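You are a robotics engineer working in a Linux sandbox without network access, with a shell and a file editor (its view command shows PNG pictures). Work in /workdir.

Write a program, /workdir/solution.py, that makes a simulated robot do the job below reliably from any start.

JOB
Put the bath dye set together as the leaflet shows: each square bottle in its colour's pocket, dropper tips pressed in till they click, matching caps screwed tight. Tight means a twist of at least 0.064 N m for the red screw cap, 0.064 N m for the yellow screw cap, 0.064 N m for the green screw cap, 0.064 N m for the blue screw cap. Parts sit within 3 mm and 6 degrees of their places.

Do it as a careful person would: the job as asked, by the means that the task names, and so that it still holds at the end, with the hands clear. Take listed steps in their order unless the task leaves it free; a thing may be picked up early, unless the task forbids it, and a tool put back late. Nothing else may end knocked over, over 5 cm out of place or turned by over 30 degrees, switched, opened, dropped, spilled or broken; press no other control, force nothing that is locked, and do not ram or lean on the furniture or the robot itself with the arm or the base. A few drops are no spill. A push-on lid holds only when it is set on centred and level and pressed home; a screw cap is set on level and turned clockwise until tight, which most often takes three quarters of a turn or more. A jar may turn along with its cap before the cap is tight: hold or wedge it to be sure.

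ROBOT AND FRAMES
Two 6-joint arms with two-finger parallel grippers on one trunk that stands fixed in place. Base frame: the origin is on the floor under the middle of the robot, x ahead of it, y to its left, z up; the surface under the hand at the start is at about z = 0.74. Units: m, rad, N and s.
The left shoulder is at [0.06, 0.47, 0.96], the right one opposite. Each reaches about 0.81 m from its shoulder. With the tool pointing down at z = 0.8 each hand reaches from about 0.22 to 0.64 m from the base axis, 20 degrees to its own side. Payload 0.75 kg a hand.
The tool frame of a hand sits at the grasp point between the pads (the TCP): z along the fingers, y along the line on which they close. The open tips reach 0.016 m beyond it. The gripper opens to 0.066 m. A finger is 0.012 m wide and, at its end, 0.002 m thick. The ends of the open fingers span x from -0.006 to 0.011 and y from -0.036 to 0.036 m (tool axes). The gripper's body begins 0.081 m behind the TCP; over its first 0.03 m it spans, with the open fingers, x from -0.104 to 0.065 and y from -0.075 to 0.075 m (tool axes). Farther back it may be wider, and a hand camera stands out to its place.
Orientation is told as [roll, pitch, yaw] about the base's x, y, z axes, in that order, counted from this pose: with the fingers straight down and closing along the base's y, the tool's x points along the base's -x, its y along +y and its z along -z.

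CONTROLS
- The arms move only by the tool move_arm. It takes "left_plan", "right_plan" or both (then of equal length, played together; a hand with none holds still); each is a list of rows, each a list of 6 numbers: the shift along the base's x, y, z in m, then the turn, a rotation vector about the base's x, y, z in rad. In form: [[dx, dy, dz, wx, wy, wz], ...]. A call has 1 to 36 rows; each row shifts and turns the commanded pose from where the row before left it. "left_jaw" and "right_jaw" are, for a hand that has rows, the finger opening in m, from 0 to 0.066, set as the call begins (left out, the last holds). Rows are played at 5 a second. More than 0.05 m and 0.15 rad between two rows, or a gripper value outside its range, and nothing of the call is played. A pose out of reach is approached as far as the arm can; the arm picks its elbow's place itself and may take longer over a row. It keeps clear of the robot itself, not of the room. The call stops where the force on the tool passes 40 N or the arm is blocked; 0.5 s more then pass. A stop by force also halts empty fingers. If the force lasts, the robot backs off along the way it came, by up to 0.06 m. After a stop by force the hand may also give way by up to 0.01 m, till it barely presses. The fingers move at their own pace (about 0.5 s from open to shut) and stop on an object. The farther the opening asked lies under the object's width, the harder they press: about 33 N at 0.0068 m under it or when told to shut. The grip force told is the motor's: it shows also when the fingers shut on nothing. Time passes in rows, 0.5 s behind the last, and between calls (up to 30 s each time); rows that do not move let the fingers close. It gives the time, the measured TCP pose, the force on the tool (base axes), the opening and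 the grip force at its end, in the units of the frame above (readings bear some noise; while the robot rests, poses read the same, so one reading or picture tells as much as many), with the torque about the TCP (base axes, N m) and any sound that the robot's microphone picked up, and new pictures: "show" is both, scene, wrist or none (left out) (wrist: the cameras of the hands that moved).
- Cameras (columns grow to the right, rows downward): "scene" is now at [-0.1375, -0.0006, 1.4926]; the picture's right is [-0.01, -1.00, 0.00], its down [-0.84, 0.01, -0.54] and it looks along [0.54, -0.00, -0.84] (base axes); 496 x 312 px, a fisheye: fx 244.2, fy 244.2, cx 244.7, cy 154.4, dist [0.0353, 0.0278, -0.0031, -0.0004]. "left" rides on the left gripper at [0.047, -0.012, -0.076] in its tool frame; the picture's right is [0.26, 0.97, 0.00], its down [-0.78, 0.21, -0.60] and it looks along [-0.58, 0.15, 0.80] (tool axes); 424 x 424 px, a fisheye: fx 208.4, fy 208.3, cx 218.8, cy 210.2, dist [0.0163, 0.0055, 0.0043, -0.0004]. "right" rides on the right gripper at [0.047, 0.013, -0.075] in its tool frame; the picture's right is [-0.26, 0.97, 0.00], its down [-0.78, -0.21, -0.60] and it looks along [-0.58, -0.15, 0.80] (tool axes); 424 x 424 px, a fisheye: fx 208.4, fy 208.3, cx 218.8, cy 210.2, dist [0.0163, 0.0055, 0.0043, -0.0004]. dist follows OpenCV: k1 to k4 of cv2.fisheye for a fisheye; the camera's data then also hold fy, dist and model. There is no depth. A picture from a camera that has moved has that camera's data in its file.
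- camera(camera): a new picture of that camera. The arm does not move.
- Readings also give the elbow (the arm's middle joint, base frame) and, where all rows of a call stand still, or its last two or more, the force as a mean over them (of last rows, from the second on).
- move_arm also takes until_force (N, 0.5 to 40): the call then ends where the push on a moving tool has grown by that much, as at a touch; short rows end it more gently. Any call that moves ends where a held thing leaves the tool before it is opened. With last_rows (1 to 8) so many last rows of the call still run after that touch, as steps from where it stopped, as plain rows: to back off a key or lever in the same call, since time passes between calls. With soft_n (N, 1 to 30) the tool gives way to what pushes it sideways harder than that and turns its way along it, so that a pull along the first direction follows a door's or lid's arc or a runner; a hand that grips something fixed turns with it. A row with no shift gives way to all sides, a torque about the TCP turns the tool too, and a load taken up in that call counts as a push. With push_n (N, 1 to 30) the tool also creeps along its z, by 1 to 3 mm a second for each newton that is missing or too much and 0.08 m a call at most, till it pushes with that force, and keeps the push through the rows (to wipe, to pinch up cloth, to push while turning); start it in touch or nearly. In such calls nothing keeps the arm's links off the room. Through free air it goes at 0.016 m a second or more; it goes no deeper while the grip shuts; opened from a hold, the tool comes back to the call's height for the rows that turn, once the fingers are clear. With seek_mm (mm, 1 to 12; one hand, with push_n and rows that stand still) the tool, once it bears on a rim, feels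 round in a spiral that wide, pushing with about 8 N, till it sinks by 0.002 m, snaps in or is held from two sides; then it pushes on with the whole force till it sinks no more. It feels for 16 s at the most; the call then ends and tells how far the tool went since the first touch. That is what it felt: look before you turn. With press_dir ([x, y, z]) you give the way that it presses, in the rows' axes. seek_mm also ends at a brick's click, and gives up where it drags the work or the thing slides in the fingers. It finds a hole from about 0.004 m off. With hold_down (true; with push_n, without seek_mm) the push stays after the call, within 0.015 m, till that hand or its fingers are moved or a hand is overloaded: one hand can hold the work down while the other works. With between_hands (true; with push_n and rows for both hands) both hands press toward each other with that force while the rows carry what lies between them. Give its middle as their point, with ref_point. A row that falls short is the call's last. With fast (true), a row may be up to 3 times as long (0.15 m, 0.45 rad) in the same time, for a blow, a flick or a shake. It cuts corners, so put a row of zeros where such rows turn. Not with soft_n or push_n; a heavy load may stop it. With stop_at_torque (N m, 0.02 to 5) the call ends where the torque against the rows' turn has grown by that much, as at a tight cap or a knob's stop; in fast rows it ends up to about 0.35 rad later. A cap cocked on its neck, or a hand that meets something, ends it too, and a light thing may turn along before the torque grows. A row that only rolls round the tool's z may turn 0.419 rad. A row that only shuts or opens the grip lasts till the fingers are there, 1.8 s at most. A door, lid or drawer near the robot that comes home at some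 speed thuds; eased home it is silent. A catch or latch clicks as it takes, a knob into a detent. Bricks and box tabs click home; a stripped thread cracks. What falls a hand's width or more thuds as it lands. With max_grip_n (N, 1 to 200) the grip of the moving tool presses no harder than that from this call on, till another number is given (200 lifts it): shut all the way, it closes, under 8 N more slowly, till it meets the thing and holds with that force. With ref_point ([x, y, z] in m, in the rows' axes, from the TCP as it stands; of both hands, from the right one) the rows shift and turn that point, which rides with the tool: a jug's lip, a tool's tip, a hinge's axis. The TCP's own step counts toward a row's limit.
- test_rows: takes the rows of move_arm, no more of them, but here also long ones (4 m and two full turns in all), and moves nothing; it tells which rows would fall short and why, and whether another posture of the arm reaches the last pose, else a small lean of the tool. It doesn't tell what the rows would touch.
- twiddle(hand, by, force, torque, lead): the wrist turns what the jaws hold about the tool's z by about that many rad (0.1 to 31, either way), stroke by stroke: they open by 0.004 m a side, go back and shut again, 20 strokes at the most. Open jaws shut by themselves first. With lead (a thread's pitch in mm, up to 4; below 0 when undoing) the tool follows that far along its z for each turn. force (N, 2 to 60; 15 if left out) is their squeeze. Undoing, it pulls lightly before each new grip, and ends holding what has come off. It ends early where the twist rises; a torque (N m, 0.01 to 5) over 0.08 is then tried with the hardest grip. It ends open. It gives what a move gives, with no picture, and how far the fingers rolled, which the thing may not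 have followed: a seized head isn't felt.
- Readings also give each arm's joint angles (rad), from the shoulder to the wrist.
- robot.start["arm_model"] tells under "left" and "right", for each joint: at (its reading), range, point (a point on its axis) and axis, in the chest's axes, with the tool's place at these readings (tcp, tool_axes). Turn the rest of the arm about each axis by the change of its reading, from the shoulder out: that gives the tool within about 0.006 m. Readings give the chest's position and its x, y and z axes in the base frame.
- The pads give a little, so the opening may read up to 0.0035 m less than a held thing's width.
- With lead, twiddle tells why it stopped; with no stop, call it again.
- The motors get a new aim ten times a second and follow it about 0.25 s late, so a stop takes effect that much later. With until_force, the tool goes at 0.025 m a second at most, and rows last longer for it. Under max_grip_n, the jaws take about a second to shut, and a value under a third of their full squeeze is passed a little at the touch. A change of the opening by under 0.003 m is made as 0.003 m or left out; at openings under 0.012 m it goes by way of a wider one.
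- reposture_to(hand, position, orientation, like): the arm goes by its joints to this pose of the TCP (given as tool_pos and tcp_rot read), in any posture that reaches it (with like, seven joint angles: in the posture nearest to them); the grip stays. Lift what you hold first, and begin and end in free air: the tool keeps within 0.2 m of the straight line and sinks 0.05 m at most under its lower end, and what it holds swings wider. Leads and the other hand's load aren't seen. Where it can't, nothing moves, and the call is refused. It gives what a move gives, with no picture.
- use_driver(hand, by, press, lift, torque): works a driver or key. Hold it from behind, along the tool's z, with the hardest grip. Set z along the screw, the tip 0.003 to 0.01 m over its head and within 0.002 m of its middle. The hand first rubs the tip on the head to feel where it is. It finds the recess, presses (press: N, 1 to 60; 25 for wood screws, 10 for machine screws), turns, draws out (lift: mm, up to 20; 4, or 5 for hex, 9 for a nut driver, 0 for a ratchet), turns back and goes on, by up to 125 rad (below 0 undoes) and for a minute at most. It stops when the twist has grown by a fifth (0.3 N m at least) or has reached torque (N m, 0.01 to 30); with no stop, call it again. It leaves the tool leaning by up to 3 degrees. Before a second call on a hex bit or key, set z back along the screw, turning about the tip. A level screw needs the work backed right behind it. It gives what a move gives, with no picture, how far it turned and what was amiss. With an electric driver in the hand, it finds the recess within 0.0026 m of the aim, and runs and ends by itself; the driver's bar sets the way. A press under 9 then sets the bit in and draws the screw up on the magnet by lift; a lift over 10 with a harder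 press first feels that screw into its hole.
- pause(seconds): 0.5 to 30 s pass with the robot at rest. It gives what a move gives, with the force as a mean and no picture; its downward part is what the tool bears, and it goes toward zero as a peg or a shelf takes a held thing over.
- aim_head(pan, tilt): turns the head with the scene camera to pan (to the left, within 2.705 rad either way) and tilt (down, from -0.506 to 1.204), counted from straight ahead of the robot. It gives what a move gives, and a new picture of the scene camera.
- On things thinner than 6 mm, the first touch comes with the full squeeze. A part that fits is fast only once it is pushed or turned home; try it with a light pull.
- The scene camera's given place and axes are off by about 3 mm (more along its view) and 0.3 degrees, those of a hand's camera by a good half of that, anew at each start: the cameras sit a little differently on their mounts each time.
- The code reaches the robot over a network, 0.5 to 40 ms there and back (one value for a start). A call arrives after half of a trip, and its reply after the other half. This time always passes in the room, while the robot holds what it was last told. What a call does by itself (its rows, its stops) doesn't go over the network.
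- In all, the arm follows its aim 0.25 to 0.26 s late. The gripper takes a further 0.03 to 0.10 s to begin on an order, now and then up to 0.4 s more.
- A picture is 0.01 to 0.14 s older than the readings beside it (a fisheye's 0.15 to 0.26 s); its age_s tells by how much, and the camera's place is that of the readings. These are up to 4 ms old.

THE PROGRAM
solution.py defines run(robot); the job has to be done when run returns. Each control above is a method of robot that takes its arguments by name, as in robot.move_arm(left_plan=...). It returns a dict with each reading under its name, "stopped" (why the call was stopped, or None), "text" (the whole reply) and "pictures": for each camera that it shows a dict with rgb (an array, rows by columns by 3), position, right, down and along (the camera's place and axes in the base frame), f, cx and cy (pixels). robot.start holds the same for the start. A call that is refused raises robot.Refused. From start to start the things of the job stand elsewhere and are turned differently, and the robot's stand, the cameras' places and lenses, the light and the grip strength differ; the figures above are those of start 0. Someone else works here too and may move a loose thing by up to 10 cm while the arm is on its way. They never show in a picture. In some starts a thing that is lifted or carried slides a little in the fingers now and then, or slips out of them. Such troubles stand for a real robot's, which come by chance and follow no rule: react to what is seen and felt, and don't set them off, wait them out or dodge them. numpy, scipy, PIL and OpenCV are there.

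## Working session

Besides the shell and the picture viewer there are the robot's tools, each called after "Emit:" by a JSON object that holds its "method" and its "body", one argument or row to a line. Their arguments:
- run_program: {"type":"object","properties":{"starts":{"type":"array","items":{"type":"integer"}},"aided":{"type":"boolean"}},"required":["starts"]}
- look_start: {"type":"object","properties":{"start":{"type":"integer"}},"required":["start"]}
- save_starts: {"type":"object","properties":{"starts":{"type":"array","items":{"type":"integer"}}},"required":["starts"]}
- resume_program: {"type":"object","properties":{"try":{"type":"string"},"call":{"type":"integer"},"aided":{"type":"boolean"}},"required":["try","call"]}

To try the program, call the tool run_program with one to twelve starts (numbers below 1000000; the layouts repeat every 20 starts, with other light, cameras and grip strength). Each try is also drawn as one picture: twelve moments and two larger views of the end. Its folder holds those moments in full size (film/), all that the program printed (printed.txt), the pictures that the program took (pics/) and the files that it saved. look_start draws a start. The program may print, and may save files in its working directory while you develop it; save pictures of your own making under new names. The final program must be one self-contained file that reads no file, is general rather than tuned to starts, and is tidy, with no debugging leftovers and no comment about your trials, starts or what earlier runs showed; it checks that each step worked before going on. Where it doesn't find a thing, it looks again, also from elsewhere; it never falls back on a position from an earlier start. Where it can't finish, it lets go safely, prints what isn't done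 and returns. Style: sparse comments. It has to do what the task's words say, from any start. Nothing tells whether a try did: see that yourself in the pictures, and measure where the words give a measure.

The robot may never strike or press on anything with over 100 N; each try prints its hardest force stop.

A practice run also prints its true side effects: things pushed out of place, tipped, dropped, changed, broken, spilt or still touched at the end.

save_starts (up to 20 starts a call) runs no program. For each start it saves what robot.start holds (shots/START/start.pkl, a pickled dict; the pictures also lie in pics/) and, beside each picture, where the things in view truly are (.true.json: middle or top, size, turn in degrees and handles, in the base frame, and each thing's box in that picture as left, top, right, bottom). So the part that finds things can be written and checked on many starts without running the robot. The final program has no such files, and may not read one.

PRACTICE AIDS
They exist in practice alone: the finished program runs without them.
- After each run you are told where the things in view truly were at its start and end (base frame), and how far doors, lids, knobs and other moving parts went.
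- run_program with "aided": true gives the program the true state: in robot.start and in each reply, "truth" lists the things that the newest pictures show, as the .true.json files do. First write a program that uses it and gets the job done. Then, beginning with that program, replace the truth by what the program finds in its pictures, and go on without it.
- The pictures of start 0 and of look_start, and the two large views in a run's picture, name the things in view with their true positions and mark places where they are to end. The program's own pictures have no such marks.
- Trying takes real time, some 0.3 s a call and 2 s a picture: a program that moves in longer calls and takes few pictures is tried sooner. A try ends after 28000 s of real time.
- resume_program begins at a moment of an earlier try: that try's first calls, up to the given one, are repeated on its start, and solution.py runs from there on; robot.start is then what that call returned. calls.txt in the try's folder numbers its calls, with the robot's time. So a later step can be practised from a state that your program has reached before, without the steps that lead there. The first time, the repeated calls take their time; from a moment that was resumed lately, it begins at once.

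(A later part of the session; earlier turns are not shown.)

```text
truly, at the end (base frame, m): dye stand middle [0.329, 0.125, 0.757], turned -88.0 degrees; red stock bottle middle [0.334, 0.218, 0.788], turned -88.0 degrees; yellow stock bottle middle [0.213, 0.4, 0.962], turned 90.0 degrees; green stock bottle middle [0.238, 0.333, 0.782], turned -78.0 degrees; blue stock bottle middle [0.221, 0.464, 0.782], turned -84.0 degrees; dropper tip middle [0.296, -0.1, 0.764], turned -91.0 degrees; red screw cap middle [0.231, -0.153, 0.764], turned -91.0 degrees; dropper tip middle [0.294, -0.156, 0.764], turned -91.0 degrees; yellow screw cap middle [0.228, -0.273, 0.764], turned -91.0 degrees; dropper tip middle [0.293, -0.212, 0.764], turned -91.0 degrees; green screw cap middle [0.233, -0.093, 0.764], turned -91.0 degrees; dropper tip middle [0.291, -0.268, 0.764], turned -91.0 degrees; blue screw cap middle [0.23, -0.213, 0.764], turned -91.0 degrees; bottle tray middle [0.225, 0.431, 0.745], turned -82.0 degrees; dye set leaflet middle [0.415, 0.48, 0.873], turned -90.0 degrees; cap tray middle [0.259, -0.183, 0.748], turned -91.0 degrees
.31 761.17] moved [-0.12 -0.09  0.17] [0.01 0.08 0.  ]
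[132 191.4]       held [19.4  -0.12 54.43] [ 0.05 17.73 -0.03] | yellow stock bottle [0.257, 0.001, 0.795] y90 t1
[134 196.2]    match 0.76 [326. 125. 774.] yaw -90.0
[134 196.2]    v27 fit find_stand 413/475 at [328.17 125.56 773.95] moved [ 2.17  0.56 -0.05] [-0.13  0.05  2.16]
Trying again: something is in the way on the table.
[134 196.2] SNAP yellow bottle
[134 196.2] == put_down left yellow bottle [210.07 531.98 744.05] yaw -177.2
[138 205.1]    v28 fit sight_load 128/195 at [260.05  -0.77 764.82] moved [-0.12 -0.03  0.06] [0.01 0.14 0.  ]
[138 205.1]    v28 fit sight_load 128/194 at [260.06  -0.81 764.84] moved [-0.1  -0.07  0.08] [-0.    0.12  0.  ]
[138 205.1]       held [19.49 -0.14 54.34] [ 0.05 17.88 -0.03] | yellow stock bottle [0.262, 0.001, 0.799] y90 t1
[140 209.8]    match 0.76 [326. 125. 774.] yaw -90.0
[140 209.8]    v29 fit find_stand 411/475 at [328.09 125.58 773.95] moved [ 2.09  0.58 -0.05] [-0.11  0.03  2.26]
Trying again: something is in the way on the table.
[140 209.8] SNAP yellow bottle
[140 209.8] == put_down left yellow bottle [210.07 531.98 744.05] yaw -177.2
[144 218.9]    v30 fit sight_load 134/195 at [261.22   0.94 764.99] moved [ 0.03 -0.01 -0.02] [-0.02  0.12  0.01]
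[144 218.9]    v30 fit sight_load 136/195 at [261.17   0.95 765.01] moved [-0.02  0.01  0.01] [-0.02  0.12  0.01]
[144 218.9]       held [19.46 -0.15 54.36] [ 0.07 17.99 -0.04] | yellow stock bottle [0.263, 0.003, 0.799] y90 t1
[146 223.6]    match 0.76 [326. 125. 774.] yaw -90.0
[146 223.6]    v31 fit find_stand 412/475 at [328.13 125.59 773.95] moved [ 2.13  0.59 -0.05] [-0.11  0.04  2.24]
Trying again: something is in the way on the table.
[146 223.6] SNAP yellow bottle
[146 223.6] == put_down left yellow bottle [210.07 531.98 744.05] yaw -177.2
[150 232.5]    v32 fit sight_load 135/195 at [260.2    2.6  760.98] moved [ 0.01 -0.    0.08] [-0.    0.07  0.01]
[150 232.5]    v32 fit sight_load 137/194 at [260.15   2.55 761.03] moved [-0.04 -0.06  0.13] [-0.    0.04  0.01]
[150 232.5]       held [19.43 -0.15 54.29] [ 0.07 18.06 -0.05] | yellow stock bottle [0.263, 0.004, 0.795] y90 t1
[152 237.2]    match 0.76 [326. 125. 774.] yaw -90.0
[152 237.2]    v33 fit find_stand 417/475 at [328.1  125.54 773.94] moved [ 2.1   0.54 -0.06] [-0.13  0.05  2.19]
Trying again: something is in the way on the table.
[152 237.2] ABORT too many setbacks
[152 237.2] max rss MB 141 cpu 62.076680785
[152 237.2] END pictures 35

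start 16: the program ran to its end; ended at 1127 s after 844 calls; force stops 0; side effects: none; picture: runs/029_start16/film.png
truly, at the start (base frame, m): dye stand middle [0.467, 0.021, 0.757], turned -96.0 degrees; red stock bottle middle [0.369, 0.282, 0.782], turned -81.0 degrees; yellow stock bottle middle [0.355, 0.413, 0.782], turned -89.0 degrees; green stock bottle middle [0.375, 0.216, 0.782], turned -80.0 degrees; blue stock bottle middle [0.362, 0.347, 0.782], turned -86.0 degrees; dropper tip middle [0.483, -0.211, 0.764], turned -108.0 degrees; red screw cap middle [0.406, -0.243, 0.764], turned -108.0 degrees; dropper tip middle [0.465, -0.264, 0.764], turned -108.0 degrees; yellow screw cap middle [0.368, -0.357, 0.764], turned -108.0 degrees; dropper tip middle [0.448, -0.317, 0.764], turned -108.0 degrees; green screw cap middle [0.425, -0.186, 0.764], turned -108.0 degrees; dropper tip middle [0.43, -0.371, 0.764], turned -108.0 degrees; blue screw cap middle [0.387, -0.3, 0.764], turned -108.0 degrees; cap tray middle [0.423, -0.28, 0.748], turned -108.0 degrees; spare cup middle [0.615, -0.01, 0.763], turned -90.0 degrees; spare cup middle [0.63, 0.09, 0.763], turned -90.0 degrees
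truly, at the end (base frame, m): dye stand middle [0.391, 0.002, 0.757], turned -94.0 degrees; red stock bottle middle [0.405, 0.095, 0.788], turned -6.0 degrees; yellow stock bottle middle [0.401, 0.033, 0.788], turned -96.0 degrees; green stock bottle middle [0.397, -0.029, 0.788], turned -7.0 degrees; blue stock bottle middle [0.393, -0.091, 0.788], turned -6.0 degrees; red screw cap middle [0.405, 0.095, 0.833], turned 46.0 degrees; dropper tip middle [0.397, -0.029, 0.834], turned -114.0 degrees; yellow screw cap middle [0.401, 0.033, 0.833], turned 24.0 degrees; dropper tip middle [0.393, -0.091, 0.834], turned -114.0 degrees; green screw cap middle [0.397, -0.029, 0.833], turned -115.0 degrees; blue screw cap middle [0.393, -0.091, 0.833], turned -114.0 degrees; bottle tray middle [0.365, 0.314, 0.745], turned -84.0 degrees; cap tray middle [0.423, -0.281, 0.748], turned -108.0 degrees; dye set leaflet middle [0.565, 0.38, 0.873], turned -90.0 degrees
0 right p [391.92 -89.58 835.49] err [ 0.36 -0.53 -1.43] [-0.01 -0.04  0.57] F [1.9, 2.9, -0.1] Mz 0.01 gap 26.9 g 10.4 q5 0.93 lag 1.8 strain 0.016
[825 1097.8]       bear 0.0 right p [391.71 -89.68 835.29] err [ 0.22 -0.38 -1.51] [-0.01  0.01  0.85] F [2.7, 2.1, 0.4] Mz 0.09 gap 26.7 g 10.8 q5 1.17 lag 6.9 strain 0.086
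[826 1098.8]       bear 0.0 right p [391.82 -90.18 835.19] err [ 0.43 -0.66 -1.52] [-0.06  0.03  1.08] F [1.7, 2.4, 2.7] Mz 0.15 gap 26.7 g 12.0 q5 1.42 lag 11.4 strain 0.143
[828 1100.6]    open right p [391.82 -90.58 835.1 ] F [3.2, 3.5, 0.1] Mz -0.03 gap 39.7 g 0.1
[829 1103.6]       bear 0 right p [390.21 -89.59 835.18] err [-1.04 -1.34 -1.53] [ 0.11  0.14 -0.1 ] F [-0.3, 1.0, -0.8] Mz -0.01 gap 39.7 g 0.1 q5 0.04 lag -7.7 strain -0.051
[832 1106.0]    settled right p [391.54 -88.5  837.4 ] err [ 0.33 -0.3   0.69] [-0.17 -0.2   0.38] F [-4.5, -4.8, -1.0] Mz -0.03 gap 39.7 g 0.0
[834 1109.3]    shut right p [390.95 -88.51 838.22] F [2.5, 3.4, -0.4] Mz 0.02 gap 27.0 g 11.2
[835 1110.2]       bear 0.0 right p [390.95 -88.41 838.31] err [-0.43 -0.03  1.6 ] [-0.32 -0.21  1.55] F [-2.3, -1.8, -0.1] Mz 0.2 gap 27.4 g 12.2 q5 0.20 lag 14.5 strain 0.187
[837 1112.0]    open right p [391.25 -88.61 838.32] F [0.7, 0.6, -0.3] Mz -0.01 gap 40.3 g 0.1
[837 1112.0]    screwed 12.875
[840 1114.8]    v86 fit sight_stand 210/210 at [388.48   3.67 774.2 ] moved [-0.45  0.15  0.68] [-0.1   0.2   0.04]
[840 1114.8]       cap rate 0.72 [-1.2 -1.2  3.5]
[840 1114.8]    v86 fit sight_cap 114/157 at [390.3  -89.27 813.05] moved [-0.05 -0.55  0.51] [ 0.1  -0.21  0.  ]
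[840 1114.8]    cap height 0.5
[840 1114.8]    tightened blue screw cap [0.393, -0.091, 0.833] y-114 t0
[842 1118.6]    match 0.83 [387.23   3.99 774.  ] yaw -96.0
[842 1118.6]    v87 fit find_stand 244/297 at [389.1    4.45 774.12] moved [1.87 0.46 0.12] [0.01 0.05 2.73]
Trying again: the stand's old place is not free.
[843 1118.6]    match 0.83 [387.23   3.99 774.  ] yaw -96.0
[843 1118.6]    v88 fit find_stand 240/296 at [389.05   4.42 774.11] moved [1.82 0.43 0.11] [0.03 0.04 2.72]
Trying again: the stand's old place is not free.
[844 1118.6]    match 0.83 [387.23   3.99 774.  ] yaw -96.0
[844 1118.6]    v89 fit find_stand 240/296 at [389.07   4.41 774.11] moved [1.84 0.42 0.11] [0.04 0.04 2.74]
Trying again: the stand's old place is not free.
Stopped: the stand could not be put back where it stood.
The set is complete.
[844 1118.6] max rss MB 142 cpu 78.002328857
[844 1118.6] END pictures 91
```

```bash
cd /workdir; for s in 1 5 9 10 12 7 8 16; do echo "== $s"; grep -E "Trying|Stopped|not admitted|TEXT|== (slide|put)|dragged|pulled|screwed|cap height|Not done|complete" runs/029_start$s/printed.txt | grep -v "heard: snap" | cut -c1-220; done
```

```text
== 1
[33 58.7] == slide [436.54 127.97 774.  ] yaw -89.8 [[436.54 133.85 774.  ]
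[50 88.7]    dragged left p [445.9  132.8  776.38] err [-2.01  0.17 -1.99] [-0.11  0.94 -0.29] F [-15.3, 2.9, 1.7] Mz 0.08 gap 26.3 g 32.6
[52 90.6]    dragged left p [445.91 132.7  776.48] err [-2.    0.07 -1.9 ] [-0.11  0.65 -0.23] F [-9.6, 5.5, 3.2] Mz -0.05 gap 26.3 g 32.8
[57 98.4]    pulled [436.  132.2 774. ] yaw -90.1 dye stand [0.434, 0.134, 0.757] y-90 t0; bottle tray [0.327, 0.386, 0.745] y-92 t0; cap tray [0.378, -0.18, 0.748] y-80 t0; drying tray [0.582, -0.325, 0.747] y-90 t0
[232 297.9] == put_down right dropper tip of the red bottle [ 426.62 -258.75  759.83] yaw 180.0
[299 381.7] == put_down right dropper tip of the yellow bottle [ 406.97 -148.27  758.54] yaw -180.0
[389 482.4] == put_down right dropper tip of the green bottle [397.7  -91.61 758.6 ] yaw 180.0
[454 560.4] == put_down right dropper tip of the blue bottle [ 417.72 -201.9   759.2 ] yaw 180.0
[513 636.7] == put_down right red cap [ 345.51 -155.63  743.85] yaw 137.5
[612 774.4]    screwed 13.125
[615 777.2]    cap height 0.5
Trying again: the yellow cap is not where it was.
[636 806.0] == put_down right yellow cap [ 393.29 -238.13  745.35] yaw 180.0
[731 940.3]    screwed 13.25
[734 943.0]    cap height -0.3
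[748 961.8] == put_down right green cap [335.2  -97.03 744.3 ] yaw 0.0
[845 1092.7]    screwed 13.125
[848 1095.5]    cap height 1.0
[861 1115.7] == put_down right blue cap [ 355.73 -214.78  744.41] yaw -180.0
[949 1246.1]    screwed 12.875
[952 1248.8]    cap height 0.3
The set is complete.
== 5
[33 59.5] == slide [468.09  19.85 774.  ] yaw -92.8 [[392.8   19.85 774.  ]
[50 87.9]    dragged left p [402.22  19.39 775.19] err [ 2.91  1.14 -1.96] [ 0.06  0.62 -0.25] F [2.1, -4.5, -9.9] Mz 0.11 gap 26.3 g 33.2
[53 92.2]    dragged left p [398.67  -0.63 774.84] err [-0.64 -1.24 -2.3 ] [0.62 0.13 1.07] F [5.8, -3.0, -5.6] Mz 0.01 gap 26.3 g 32.7
[58 100.7]    pulled [391.81  -0.23 774.  ] yaw -92.0 dye stand [0.391, -0.001, 0.757] y-92 t0; bottle tray [0.382, 0.333, 0.745] y-90 t0; cap tray [0.385, -0.277, 0.748] y-90 t0
Trying again: the red bottle is not where it was.
[157 224.1] == put_down left green bottle [384.04 234.05 744.41] yaw 3.5
[223 301.3] == put_down left blue bottle [384.25 366.89 744.9 ] yaw -1.5
[287 381.7] == put_down right dropper tip of the red bottle [ 421.95 -359.71  760.39] yaw 180.0
[350 460.7] == put_down right dropper tip of the yellow bottle [ 422.17 -302.82  759.66] yaw -180.0
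[478 601.9] == put_down right red cap [ 358.46 -244.63  745.22] yaw 137.5
[579 749.8]    screwed 12.875
[582 752.5]    cap height 1.8
[597 775.9] == put_down right yellow cap [ 359.74 -365.05  744.52] yaw 180.0
[701 928.5]    screwed 13.0
[704 931.3]    cap height 1.2
[783 1050.5]    screwed 13.125
[786 1053.3]    cap height 1.4
[865 1166.7]    screwed 13.125
[868 1169.4]    cap height 0.9
Trying again: the stand's old place is not free.
Trying again: the stand's old place is not free.
Trying again: the stand's old place is not free.
Stopped: the stand could not be put back where it stood.
The set is complete.
== 9
[200 258.7] == put_down right dropper tip of the red bottle [344.31 -64.27 759.27] yaw -180.0
[264 337.9] == put_down right dropper tip of the yellow bottle [ 346.96 -232.11  760.35] yaw 180.0
[326 418.3] == put_down right dropper tip of the green bottle [ 345.35 -119.7   759.84] yaw -180.0
[392 502.6] == put_down right dropper tip of the blue bottle [ 346.22 -175.7   759.66] yaw -180.0
[459 583.5] == put_down right red cap [ 281.77 -118.71  745.1 ] yaw 137.5
[554 715.9]    screwed 12.875
[557 718.7]    cap height -0.7
[576 743.0] == put_down right yellow cap [ 283.88 -238.38  745.01] yaw 137.5
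[669 872.9]    screwed 13.125
[672 875.7]    cap height 2.1
[776 1017.4]    screwed 13.0
[779 1020.2]    cap height 2.7
[796 1045.2] == put_down right blue cap [ 282.48 -178.51  744.72] yaw 180.0
[903 1197.5]    screwed 13.0
[906 1200.4]    cap height 1.3
The set is complete.
== 10
[40 69.8]    not admitted [228.91 381.91 802.5 ] yaw 100.0
[41 69.8]    not admitted [227.73 388.61 802.5 ] yaw -80.0
[81 106.0]    not admitted [223.52 516.9  802.5 ] yaw 180.0
[82 106.0]    not admitted [220.12 513.5  802.5 ] yaw 90.0
[83 106.0]    not admitted [220.12 520.3  802.5 ] yaw -90.0
[84 106.0]    not admitted [216.72 516.9  802.5 ] yaw -0.0
[86 106.0]    not admitted [220.12 510.7  801.05] yaw 90.0
[87 106.0]    not admitted [220.12 523.1  801.05] yaw -90.0
[88 106.0]    not admitted [213.91 516.9  801.05] yaw -0.0
[89 106.0]    not admitted [220.41 516.9  803.06] yaw 180.0
[90 106.0]    not admitted [220.12 516.61 803.06] yaw 90.0
[91 106.0]    not admitted [220.12 517.19 803.06] yaw -90.0
[107 124.7] == put_down left yellow bottle [219.9  518.13 742.94] yaw -1.4
[199 215.1]    not admitted [227.73 450.95 802.5 ] yaw 180.0
[200 215.1]    not admitted [224.33 447.55 802.5 ] yaw 90.0
[201 215.1]    not admitted [224.33 454.35 802.5 ] yaw -90.0
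[203 215.1]    not admitted [224.33 444.75 801.05] yaw 90.0
[204 215.1]    not admitted [224.33 457.16 801.05] yaw -90.0
[205 215.1]    not admitted [218.12 450.95 801.05] yaw -0.0
[206 215.1]    not admitted [224.62 450.95 803.06] yaw 180.0
[207 215.1]    not admitted [224.33 450.66 803.06] yaw 90.0
[208 215.1]    not admitted [224.33 451.25 803.06] yaw -90.0
[223 234.0] == put_down left blue bottle [223.39 451.94 743.24] yaw 1.3
[287 307.6] == put_down right dropper tip of the red bottle [ 301.35 -242.74  758.98] yaw 180.0
[355 387.7] == put_down right dropper tip of the yellow bottle [ 289.18 -130.15  758.61] yaw -180.0
[479 515.0]    not admitted [ 200.27 -162.67  834.  ] yaw -42.5
[493 529.0] == put_down right red cap [ 232.19 -190.86  743.52] yaw 137.5
[624 700.9]    screwed 12.875
[627 703.6]    cap height 0.0
[644 725.1] == put_down right yellow cap [ 245.85 -310.75  745.53] yaw 137.5
[746 853.3]    screwed 6.25
[749 856.1]    cap height 3.1
[752 860.9]    not admitted [ 179.98 -133.65  834.  ] yaw -0.0
[846 991.2]    screwed 14.375
[849 994.0]    cap height 0.1
[935 1115.7]    screwed 14.0
[938 1118.5]    cap height 0.9
The set is complete.
== 12
[33 61.0] == slide [479.19  77.47 774.  ] yaw -88.2 [[392.02  77.47 774.  ]
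[46 86.1]    dragged left p [401.05  79.28 772.38] err [-0.54  0.89 -2.44] [ 0.73 -0.27  0.51] F [-1.9, 10.6, -1.4] Mz 0.13 gap 26.4 g 32.6
[52 93.4]    dragged left p [403.97  64.44 772.85] err [ 2.38  3.69 -1.98] [ 0.17 -0.09 -0.37] F [-1.6, 1.6, -9.0] Mz -0.06 gap 26.4 g 32.8
[57 101.4]    pulled [394.61  63.3  774.  ] yaw -88.2 dye stand [0.394, 0.062, 0.757] y-88 t0; bottle tray [0.37, 0.375, 0.745] y-81 t0; cap tray [0.384, -0.214, 0.748] y-91 t0
[179 247.4] == put_down left blue bottle [361.71 410.18 745.14] yaw 7.9
[244 330.2] == put_down right dropper tip of the red bottle [ 422.85 -299.09  758.13] yaw 180.0
[306 408.5] == put_down right dropper tip of the yellow bottle [ 423.48 -243.29  757.78] yaw -180.0
[366 485.4] == put_down right dropper tip of the green bottle [ 423.68 -130.8   758.4 ] yaw 180.0
[462 600.3] == put_down right red cap [ 360.43 -184.37  745.22] yaw 137.5
[551 731.5]    screwed 13.125
[554 734.3]    cap height 1.2
[568 754.4] == put_down right yellow cap [ 360.14 -305.28  744.53] yaw 137.5
[664 896.7]    screwed 13.0
[667 899.5]    cap height 2.4
[683 926.1] == put_down right green cap [ 360.38 -124.29  744.31] yaw 180.0
[771 1057.1]    screwed 13.125
[774 1059.9]    cap height 0.4
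[855 1180.9]    screwed 13.0
[858 1183.7]    cap height -0.0
Trying again: the stand's old place is not free.
Trying again: the stand's old place is not free.
Trying again: the stand's old place is not free.
Stopped: the stand could not be put back where it stood.
The set is complete.
== 7
[40 74.0]    not admitted [222.61 257.77 802.5 ] yaw 90.0
[41 74.0]    not admitted [222.61 264.57 802.5 ] yaw -90.0
[94 120.9]    not admitted [217.81 389.4  802.5 ] yaw 90.0
[95 120.9]    not admitted [217.81 396.2  802.5 ] yaw -90.0
[154 183.2] == put_down left green bottle [225.63 193.84 744.03] yaw 7.3
[220 257.4] == put_down left blue bottle [220.2  326.21 743.95] yaw 0.1
[291 341.1] == put_down right dropper tip of the red bottle [ 337.18 -273.83  759.56] yaw -180.0
[462 527.4] == put_down right red cap [ 275.7  -329.8   745.46] yaw 137.5
[626 741.9]    screwed 13.0
[629 744.7]    cap height 0.4
[631 749.6]    not admitted [ 272.58 -449.87  771.  ] yaw -8.1
[632 749.6]    not admitted [ 272.63 -449.68  771.  ] yaw -19.6
[633 749.6]    not admitted [ 272.63 -450.35  771.  ] yaw 19.6
[723 882.1]    screwed 13.0
[726 884.9]    cap height 1.5
[811 1004.6]    screwed 13.0
[814 1007.4]    cap height 2.6
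[893 1119.2]    screwed 12.875
[896 1122.0]    cap height 0.1
The set is complete.
== 8
[40 69.7]    not admitted [228.05 398.95 802.5 ] yaw 100.0
[41 69.7]    not admitted [226.87 405.65 802.5 ] yaw -80.0
[77 102.7]    not admitted [214.94 531.51 802.5 ] yaw 170.0
[78 102.7]    not admitted [211.   528.75 802.5 ] yaw 80.0
[79 102.7]    not admitted [212.18 535.45 802.5 ] yaw -100.0
[80 102.7]    not admitted [208.24 532.69 802.5 ] yaw -10.0
[82 102.7]    not admitted [210.51 525.99 801.05] yaw 80.0
[83 102.7]    not admitted [212.67 538.21 801.05] yaw -100.0
[84 102.7]    not admitted [205.48 533.18 801.05] yaw -10.0
[85 102.7]    not admitted [211.88 532.05 803.06] yaw 170.0
[86 102.7]    not admitted [211.54 531.81 803.06] yaw 80.0
[87 102.7]    not admitted [211.64 532.39 803.06] yaw -100.0
[89 102.7]    not admitted [169.9  539.45 882.56] yaw -10.0
[103 123.3] == put_down left yellow bottle [210.07 531.98 744.05] yaw -177.2
Trying again: something is in the way on the table.
[110 139.1] == put_down left yellow bottle [210.07 531.98 744.05] yaw -177.2
Trying again: something is in the way on the table.
[116 153.5] == put_down left yellow bottle [210.07 531.98 744.05] yaw -177.2
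Trying again: something is in the way on the table.
[122 167.8] == put_down left yellow bottle [210.07 531.98 744.05] yaw -177.2
Trying again: something is in the way on the table.
[128 182.4] == put_down left yellow bottle [210.07 531.98 744.05] yaw -177.2
Trying again: something is in the way on the table.
[134 196.2] == put_down left yellow bottle [210.07 531.98 744.05] yaw -177.2
Trying again: something is in the way on the table.
[140 209.8] == put_down left yellow bottle [210.07 531.98 744.05] yaw -177.2
Trying again: something is in the way on the table.
[146 223.6] == put_down left yellow bottle [210.07 531.98 744.05] yaw -177.2
Trying again: something is in the way on the table.
== 16
[33 59.3] == slide [465.2   23.31 774.  ] yaw -95.4 [[465.2    5.67 774.  ]
[49 85.0]    dragged left p [459.09  -7.71 773.18] err [-12.66 -13.6   -0.89] [-0.75  0.39 -0.22] F [1.4, -13.4, -2.2] Mz 0.25 gap 26.2 g 28.5
[54 94.2]    dragged left p [395.7    4.47 773.38] err [-0.77 -1.41 -0.7 ] [ 0.35 -0.15  1.91] F [-1.9, 16.7, 5.6] Mz -0.01 gap 26.2 g 28.5
[59 102.4]    pulled [389.09   4.39 774.  ] yaw -93.5 dye stand [0.391, 0.002, 0.757] y-94 t0; bottle tray [0.365, 0.314, 0.745] y-84 t0; cap tray [0.423, -0.281, 0.748] y-108 t0
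[158 216.8] == put_down left green bottle [372.24 220.26 742.94] yaw 9.8
[222 291.8] == put_down left blue bottle [357.07 351.55 743.1 ] yaw 5.8
[286 372.5] == put_down right dropper tip of the red bottle [ 428.62 -371.13  759.35] yaw -180.0
[348 450.5] == put_down right dropper tip of the yellow bottle [ 479.86 -210.54  759.23] yaw 180.0
[468 587.2] == put_down right red cap [ 403.35 -242.27  744.83] yaw -160.4
[556 717.9]    screwed 13.125
[559 720.6]    cap height -2.4
[574 741.8] == put_down right yellow cap [ 366.86 -356.93  745.39] yaw -137.5
[672 878.9]    screwed 13.25
[675 881.7]    cap height -0.8
[758 998.5]    screwed 13.25
[761 1001.2]    cap height 1.7
[837 1112.0]    screwed 12.875
[840 1114.8]    cap height 0.5
Trying again: the stand's old place is not free.
Trying again: the stand's old place is not free.
Trying again: the stand's old place is not free.
Stopped: the stand could not be put back where it stood.
The set is complete.
```

```bash
cd /workdir && awk '/^\[6[5-9][0-9] |^\[7[0-4][0-9] /' runs/029_start10/printed.txt | cut -c1-200 | sed -n 30,140p
```

```text
[676 766.0]       held [ 1.67 -0.03 23.9 ] [ 0.02  0.05 -0.  ] | yellow screw cap [0.331, 0.1, 0.861] y136 t1
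[676 766.0]    v71 fit sight_stand 244/286 at [324.96  67.78 774.83] moved [-0.36 -0.42  0.05] [-0.03 -0.03  0.07]
[676 766.0]    v71 fit sight_socket 66/109 at [331.81  99.33 750.84] moved [-0.16  0.42  0.  ] [-0.04 -0.01  0.21]
[676 766.0]       off centre [-0.42 -0.15]
[676 766.0]    settled left p [334.39  99.27 866.24] err [ 1.37 -0.17  2.49] [-0.19 -0.04 -0.47] F [-0.1, -1.6, 1.7] Mz 0.0 gap 26.3 g 32.9
[676 766.0]       start foot err [ 1.29 -0.22 27.99] sag [  3.64  22.69  19.44   4.71 -14.26   3.92] play [ 3.29 17.51  7.03  2.08  4.21  2.9 ]
[677 767.1]       step foot err [ 0.36  0.4  26.55] [ 0.01  0.31 -0.07] F [-3.3, 3.8, -0.1] q-aim [  3.12   6.15  19.2    1.18 -18.19  -0.04]
[678 767.8]       step foot err [-0.28  0.23 23.11] [0.28 0.6  0.04] F [-3.6, 4.9, 0.6] q-aim [ 4.29  8.65 16.79  1.56 -5.62  5.68]
[679 768.5]       step foot err [ 0.15 -0.12 20.2 ] [0.39 0.73 0.02] F [-2.7, 3.9, -0.5] q-aim [ 3.08 10.08 16.66  6.61 -7.25  4.55]
[680 769.2]       step foot err [ 0.43 -0.33 19.09] [0.39 0.73 0.07] F [-2.9, 2.7, 2.0] q-aim [ 3.38  6.24 18.94  4.07 -9.43  6.51]
[681 769.9]       step foot err [ 1.02 -0.28 16.6 ] [0.56 0.74 0.  ] F [-2.9, 3.6, 0.3] q-aim [  3.35   6.17  17.61   0.57 -10.8    7.74]
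[682 770.6]       step foot err [ 0.31 -0.21 14.57] [ 0.66  0.97 -0.01] F [-1.8, 0.8, 1.1] q-aim [  3.71   4.03  19.5    1.84 -14.44   7.15]
[683 771.3]       step foot err [ 0.16 -0.05 11.46] [0.83 1.04 0.03] F [-2.2, 1.1, 1.3] q-aim [  4.02   3.76  20.26   1.99 -11.9    6.07]
[684 772.0]       step foot err [ 0.74 -0.74  9.56] [0.65 0.99 0.02] F [-2.4, 1.1, 1.8] q-aim [  3.06   0.94  20.13   4.2  -14.12   5.77]
[685 772.8]       step foot err [ 0.06 -0.05  6.55] [ 1.05  1.23 -0.11] F [-2.1, 1.2, 1.6] q-aim [  4.28   1.84  17.93   1.55 -15.5    5.48]
[686 773.5]       step foot err [ 0.15 -0.26  6.35] [ 1.05  1.23 -0.11] F [-4.4, 5.7, 5.9] q-aim [ 3.73 -3.67 18.49  4.51 -6.39 -0.78]
[686 773.5]    lowered left 6.3 left p [333.78  98.72 844.55] err [ 0.66 -0.7   6.3 ] [ 1.05  1.23 -0.11] F [-4.4, 5.7, 5.9] Mz -0.01 gap 26.3 g 32.9
[686 773.5] == screw
[687 775.4]    shut left p [334.08  98.41 844.56] F [-2.4, 3.9, 7.2] Mz 0.01 gap 26.6 g 14.6
[688 777.2]       bear 1.0 left p [334.14  96.98 843.67] err [ 1.35 -1.3   0.78] [0.1  0.14 0.67] F [0.4, 0.2, 7.7] Mz 0.01 gap 26.6 g 14.1 q5 0.23 lag 13.9 strain 0.089
[689 778.9]       bear 1.0 left p [332.82  96.14 843.1 ] err [ 1.1  -1.58  0.58] [ 0.15 -0.09  0.68] F [1.0, -1.3, 11.7] Mz 0.02 gap 26.6 g 13.8 q5 -0.51 lag 18.6 strain 0.122
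[691 780.8]    open left p [333.15  96.03 844.22] F [0.7, 0.4, 0.3] Mz 0.0 gap 39.6 g 0.2
[692 787.1]       bear 0 left p [332.04  98.63 840.12] err [ 0.83 -1.67 -3.51] [ 0.3  -0.08 -0.2 ] F [3.2, -3.0, -0.7] Mz 0.03 gap 39.6 g 0.0 q5 2.86 lag 5.5 strain 0.048
[694 788.5]    settled left p [330.47  99.78 843.91] err [-0.74 -0.53  0.29] [-0.02 -0.08  0.09] F [3.9, -5.1, -0.2] Mz -0.02 gap 39.6 g 0.1
[696 791.7]    shut left p [329.67  99.76 844.64] F [0.1, 1.7, 0.4] Mz -0.02 gap 27.4 g 12.8
[697 792.7]       bear 0.0 left p [330.08  99.98 844.72] err [-1.37 -0.38  1.22] [-0.   -0.12  0.5 ] F [-0.1, 1.5, 0.5] Mz 0.03 gap 27.4 g 13.1 q5 2.62 lag 21.6 strain 0.144
[699 794.5]    open left p [329.68 100.19 845.01] F [0.4, -0.3, -1.6] Mz 0.02 gap 40.3 g 0.1
[700 795.7]       bear 0 left p [329.28  99.83 845.08] err [-1.92 -0.47  1.57] [-0.07  0.14 -0.21] F [-1.9, 1.3, -1.8] Mz -0.05 gap 40.3 g 0.1 q5 2.87 lag 5.9 strain 0.010
[701 796.4]    settled left p [331.16 100.05 844.44] err [-0.03 -0.24  0.93] [-0.13 -0.24  0.29] F [-2.7, 4.2, 1.3] Mz 0.0 gap 40.3 g 0.0
[703 799.8]    shut left p [331.24  99.69 844.5 ] F [0.9, -2.1, -0.1] Mz -0.01 gap 26.6 g 12.4
[704 800.8]       bear 0.0 left p [331.27 100.39 844.51] err [-0.15  0.03  1.12] [-0.08 -0.07  0.11] F [0.1, 1.1, -0.1] Mz 0.02 gap 26.6 g 12.4 q5 2.63 lag 14.2 strain 0.095
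[705 801.9]       bear 0.0 left p [331.68 100.51 845.19] err [-0.    0.16  1.92] [-0.16  0.02  0.15] F [-0.9, 2.0, -0.6] Mz 0.0 gap 26.6 g 13.0 q5 2.38 lag 12.5 strain 0.075
[706 803.6]       bear 0.0 left p [332.27  99.72 846.38] err [-0.04 -0.28  3.47] [-0.23  0.03  0.34] F [-1.9, 2.6, -0.8] Mz -0.01 gap 26.6 g 12.4 q5 1.63 lag 15.6 strain 0.089
[707 805.3]       bear 0.0 left p [332.36  99.13 846.77] err [-0.18 -0.17  4.22] [-0.34  0.05  0.34] F [-2.4, 3.8, -0.6] Mz 0.0 gap 26.6 g 12.5 q5 0.88 lag 14.1 strain 0.085
[708 807.1]       bear 0.0 left p [332.54  98.83 846.56] err [0.31 0.19 4.37] [-0.46  0.07  0.57] F [-3.6, 4.2, -0.5] Mz -0.02 gap 26.6 g 12.2 q5 0.13 lag 15.2 strain 0.081
[709 808.8]       bear 0.0 left p [332.46  97.91 846.67] err [ 0.91 -0.45  4.84] [-0.15  0.08  0.59] F [-3.6, 4.8, -0.8] Mz 0.05 gap 26.6 g 13.0 q5 -0.61 lag 18.5 strain 0.136
[711 810.6]    open left p [331.98  97.77 847.92] F [-0.2, 1.8, -0.5] Mz -0.05 gap 39.6 g 0.0
[712 817.1]       bear 0 left p [332.44  99.48 843.39] err [ 1.26 -0.81  1.56] [-0.22 -0.04 -0.2 ] F [1.8, -1.6, 0.4] Mz -0.04 gap 39.6 g 0.2 q5 2.88 lag 5.4 strain 0.013
[714 818.5]    settled left p [331.02  99.98 840.39] err [-0.16 -0.31 -1.44] [-0.09  0.03  0.01] F [3.9, -5.4, -1.2] Mz 0.0 gap 39.6 g 0.1
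[716 821.8]    shut left p [331.05 101.   840.48] F [0.0, 1.5, 0.1] Mz 0.01 gap 27.4 g 11.0
[717 822.8]       bear 0.0 left p [331.35 101.08 840.5 ] err [-0.07  0.72 -1.21] [0.04 0.01 0.32] F [3.1, -2.2, 0.4] Mz 0.04 gap 27.4 g 10.8 q5 2.64 lag 15.5 strain 0.113
[719 824.6]    open left p [330.92 100.62 840.56] F [1.2, 0.0, 0.1] Mz -0.01 gap 40.3 g 0.0
[720 825.7]       bear 0 left p [331.27 101.6  840.49] err [ 0.1   1.31 -1.23] [ 0.13  0.12 -0.09] F [0.2, -0.1, -0.2] Mz 0.02 gap 40.3 g 0.0 q5 2.89 lag 6.6 strain 0.050
[723 827.9]    settled left p [331.14 100.26 841.61] err [-0.04 -0.03 -0.1 ] [-0.11 -0.1   0.08] F [-3.2, 3.3, 0.5] Mz -0.01 gap 40.3 g 0.1
[725 831.4]    shut left p [330.98 100.88 842.01] F [2.0, -2.9, -0.5] Mz 0.01 gap 26.6 g 12.7
[726 832.4]       bear 0.0 left p [331.49 101.38 841.91] err [0.07 1.02 0.32] [ 0.2  -0.03  0.39] F [0.9, 0.4, -0.1] Mz 0.08 gap 26.6 g 12.5 q5 2.65 lag 20.5 strain 0.163
[728 834.2]    open left p [331.29 101.52 842.07] F [-1.7, 0.5, -1.0] Mz 0.0 gap 39.6 g 0.1
[729 835.4]       bear 0 left p [331.49 101.51 842.29] err [0.32 1.22 0.69] [ 0.15  0.12 -0.5 ] F [0.2, 0.5, -1.0] Mz -0.04 gap 39.6 g 0.0 q5 2.88 lag 1.6 strain -0.010
[732 837.8]    settled left p [331.   101.93 840.36] err [-0.17  1.64 -1.24] [0.33 0.33 0.19] F [-0.5, 0.7, -2.5] Mz 0.03 gap 39.6 g 0.0
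[734 841.0]    shut left p [331.36 100.81 840.67] F [1.1, -2.9, -0.2] Mz 0.01 gap 27.4 g 11.1
[735 842.0]       bear 0.0 left p [331.67 100.89 840.69] err [ 0.25  0.53 -0.78] [0.16 0.08 0.67] F [-1.5, 1.7, -2.2] Mz 0.02 gap 27.4 g 11.2 q5 2.66 lag 19.6 strain 0.128
[737 843.8]    open left p [332.07 100.87 841.01] F [0.6, 0.7, -1.1] Mz -0.01 gap 40.3 g 0.2
[738 844.9]       bear 0 left p [332.53  99.86 841.01] err [ 1.37 -0.43 -0.47] [-0.08 -0.09  0.01] F [1.5, -2.5, -0.1] Mz -0.02 gap 40.3 g 0.1 q5 2.90 lag 7.1 strain 0.033
[741 847.1]    settled left p [331.11  99.99 841.69] err [-0.05 -0.3   0.21] [-0.3   0.   -0.06] F [0.2, -1.2, 1.9] Mz 0.01 gap 40.3 g 0.0
[743 850.5]    shut left p [331.4   99.85 841.12] F [1.2, -1.5, -0.7] Mz 0.03 gap 26.6 g 12.2
[744 851.5]       bear 0.0 left p [331.5  100.04 841.23] err [ 0.1  -0.31 -0.13] [-0.33 -0.23  0.56] F [0.3, -0.4, -0.5] Mz 0.06 gap 26.6 g 11.8 q5 2.66 lag 21.1 strain 0.156
[746 853.3]    open left p [331.91 100.03 841.24] F [0.8, -1.5, -0.6] Mz -0.02 gap 39.6 g 0.2
[746 853.3]    screwed 6.25
[749 856.1]    v72 fit sight_stand 241/241 at [325.26  67.4  774.84] moved [ 0.3  -0.39  0.01] [-0.3   0.04 -0.13]
[749 856.1]       cap rate 0.82 [ 0.4 -0.4  2.6]
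[749 856.1]    v72 fit sight_cap 117/156 at [332.14  99.06 816.24] moved [ 0.18 -0.1   3.07] [ 0.07  0.13 -0.  ]
[749 856.1]    cap height 3.1
[749 856.1]    tightened yellow screw cap [0.33, 0.1, 0.836] y143 t0
[749 856.1] SNAP green cap
[749 856.1] == pick right green cap [ 224.98 -133.65  744.  ] yaw 0.0
```

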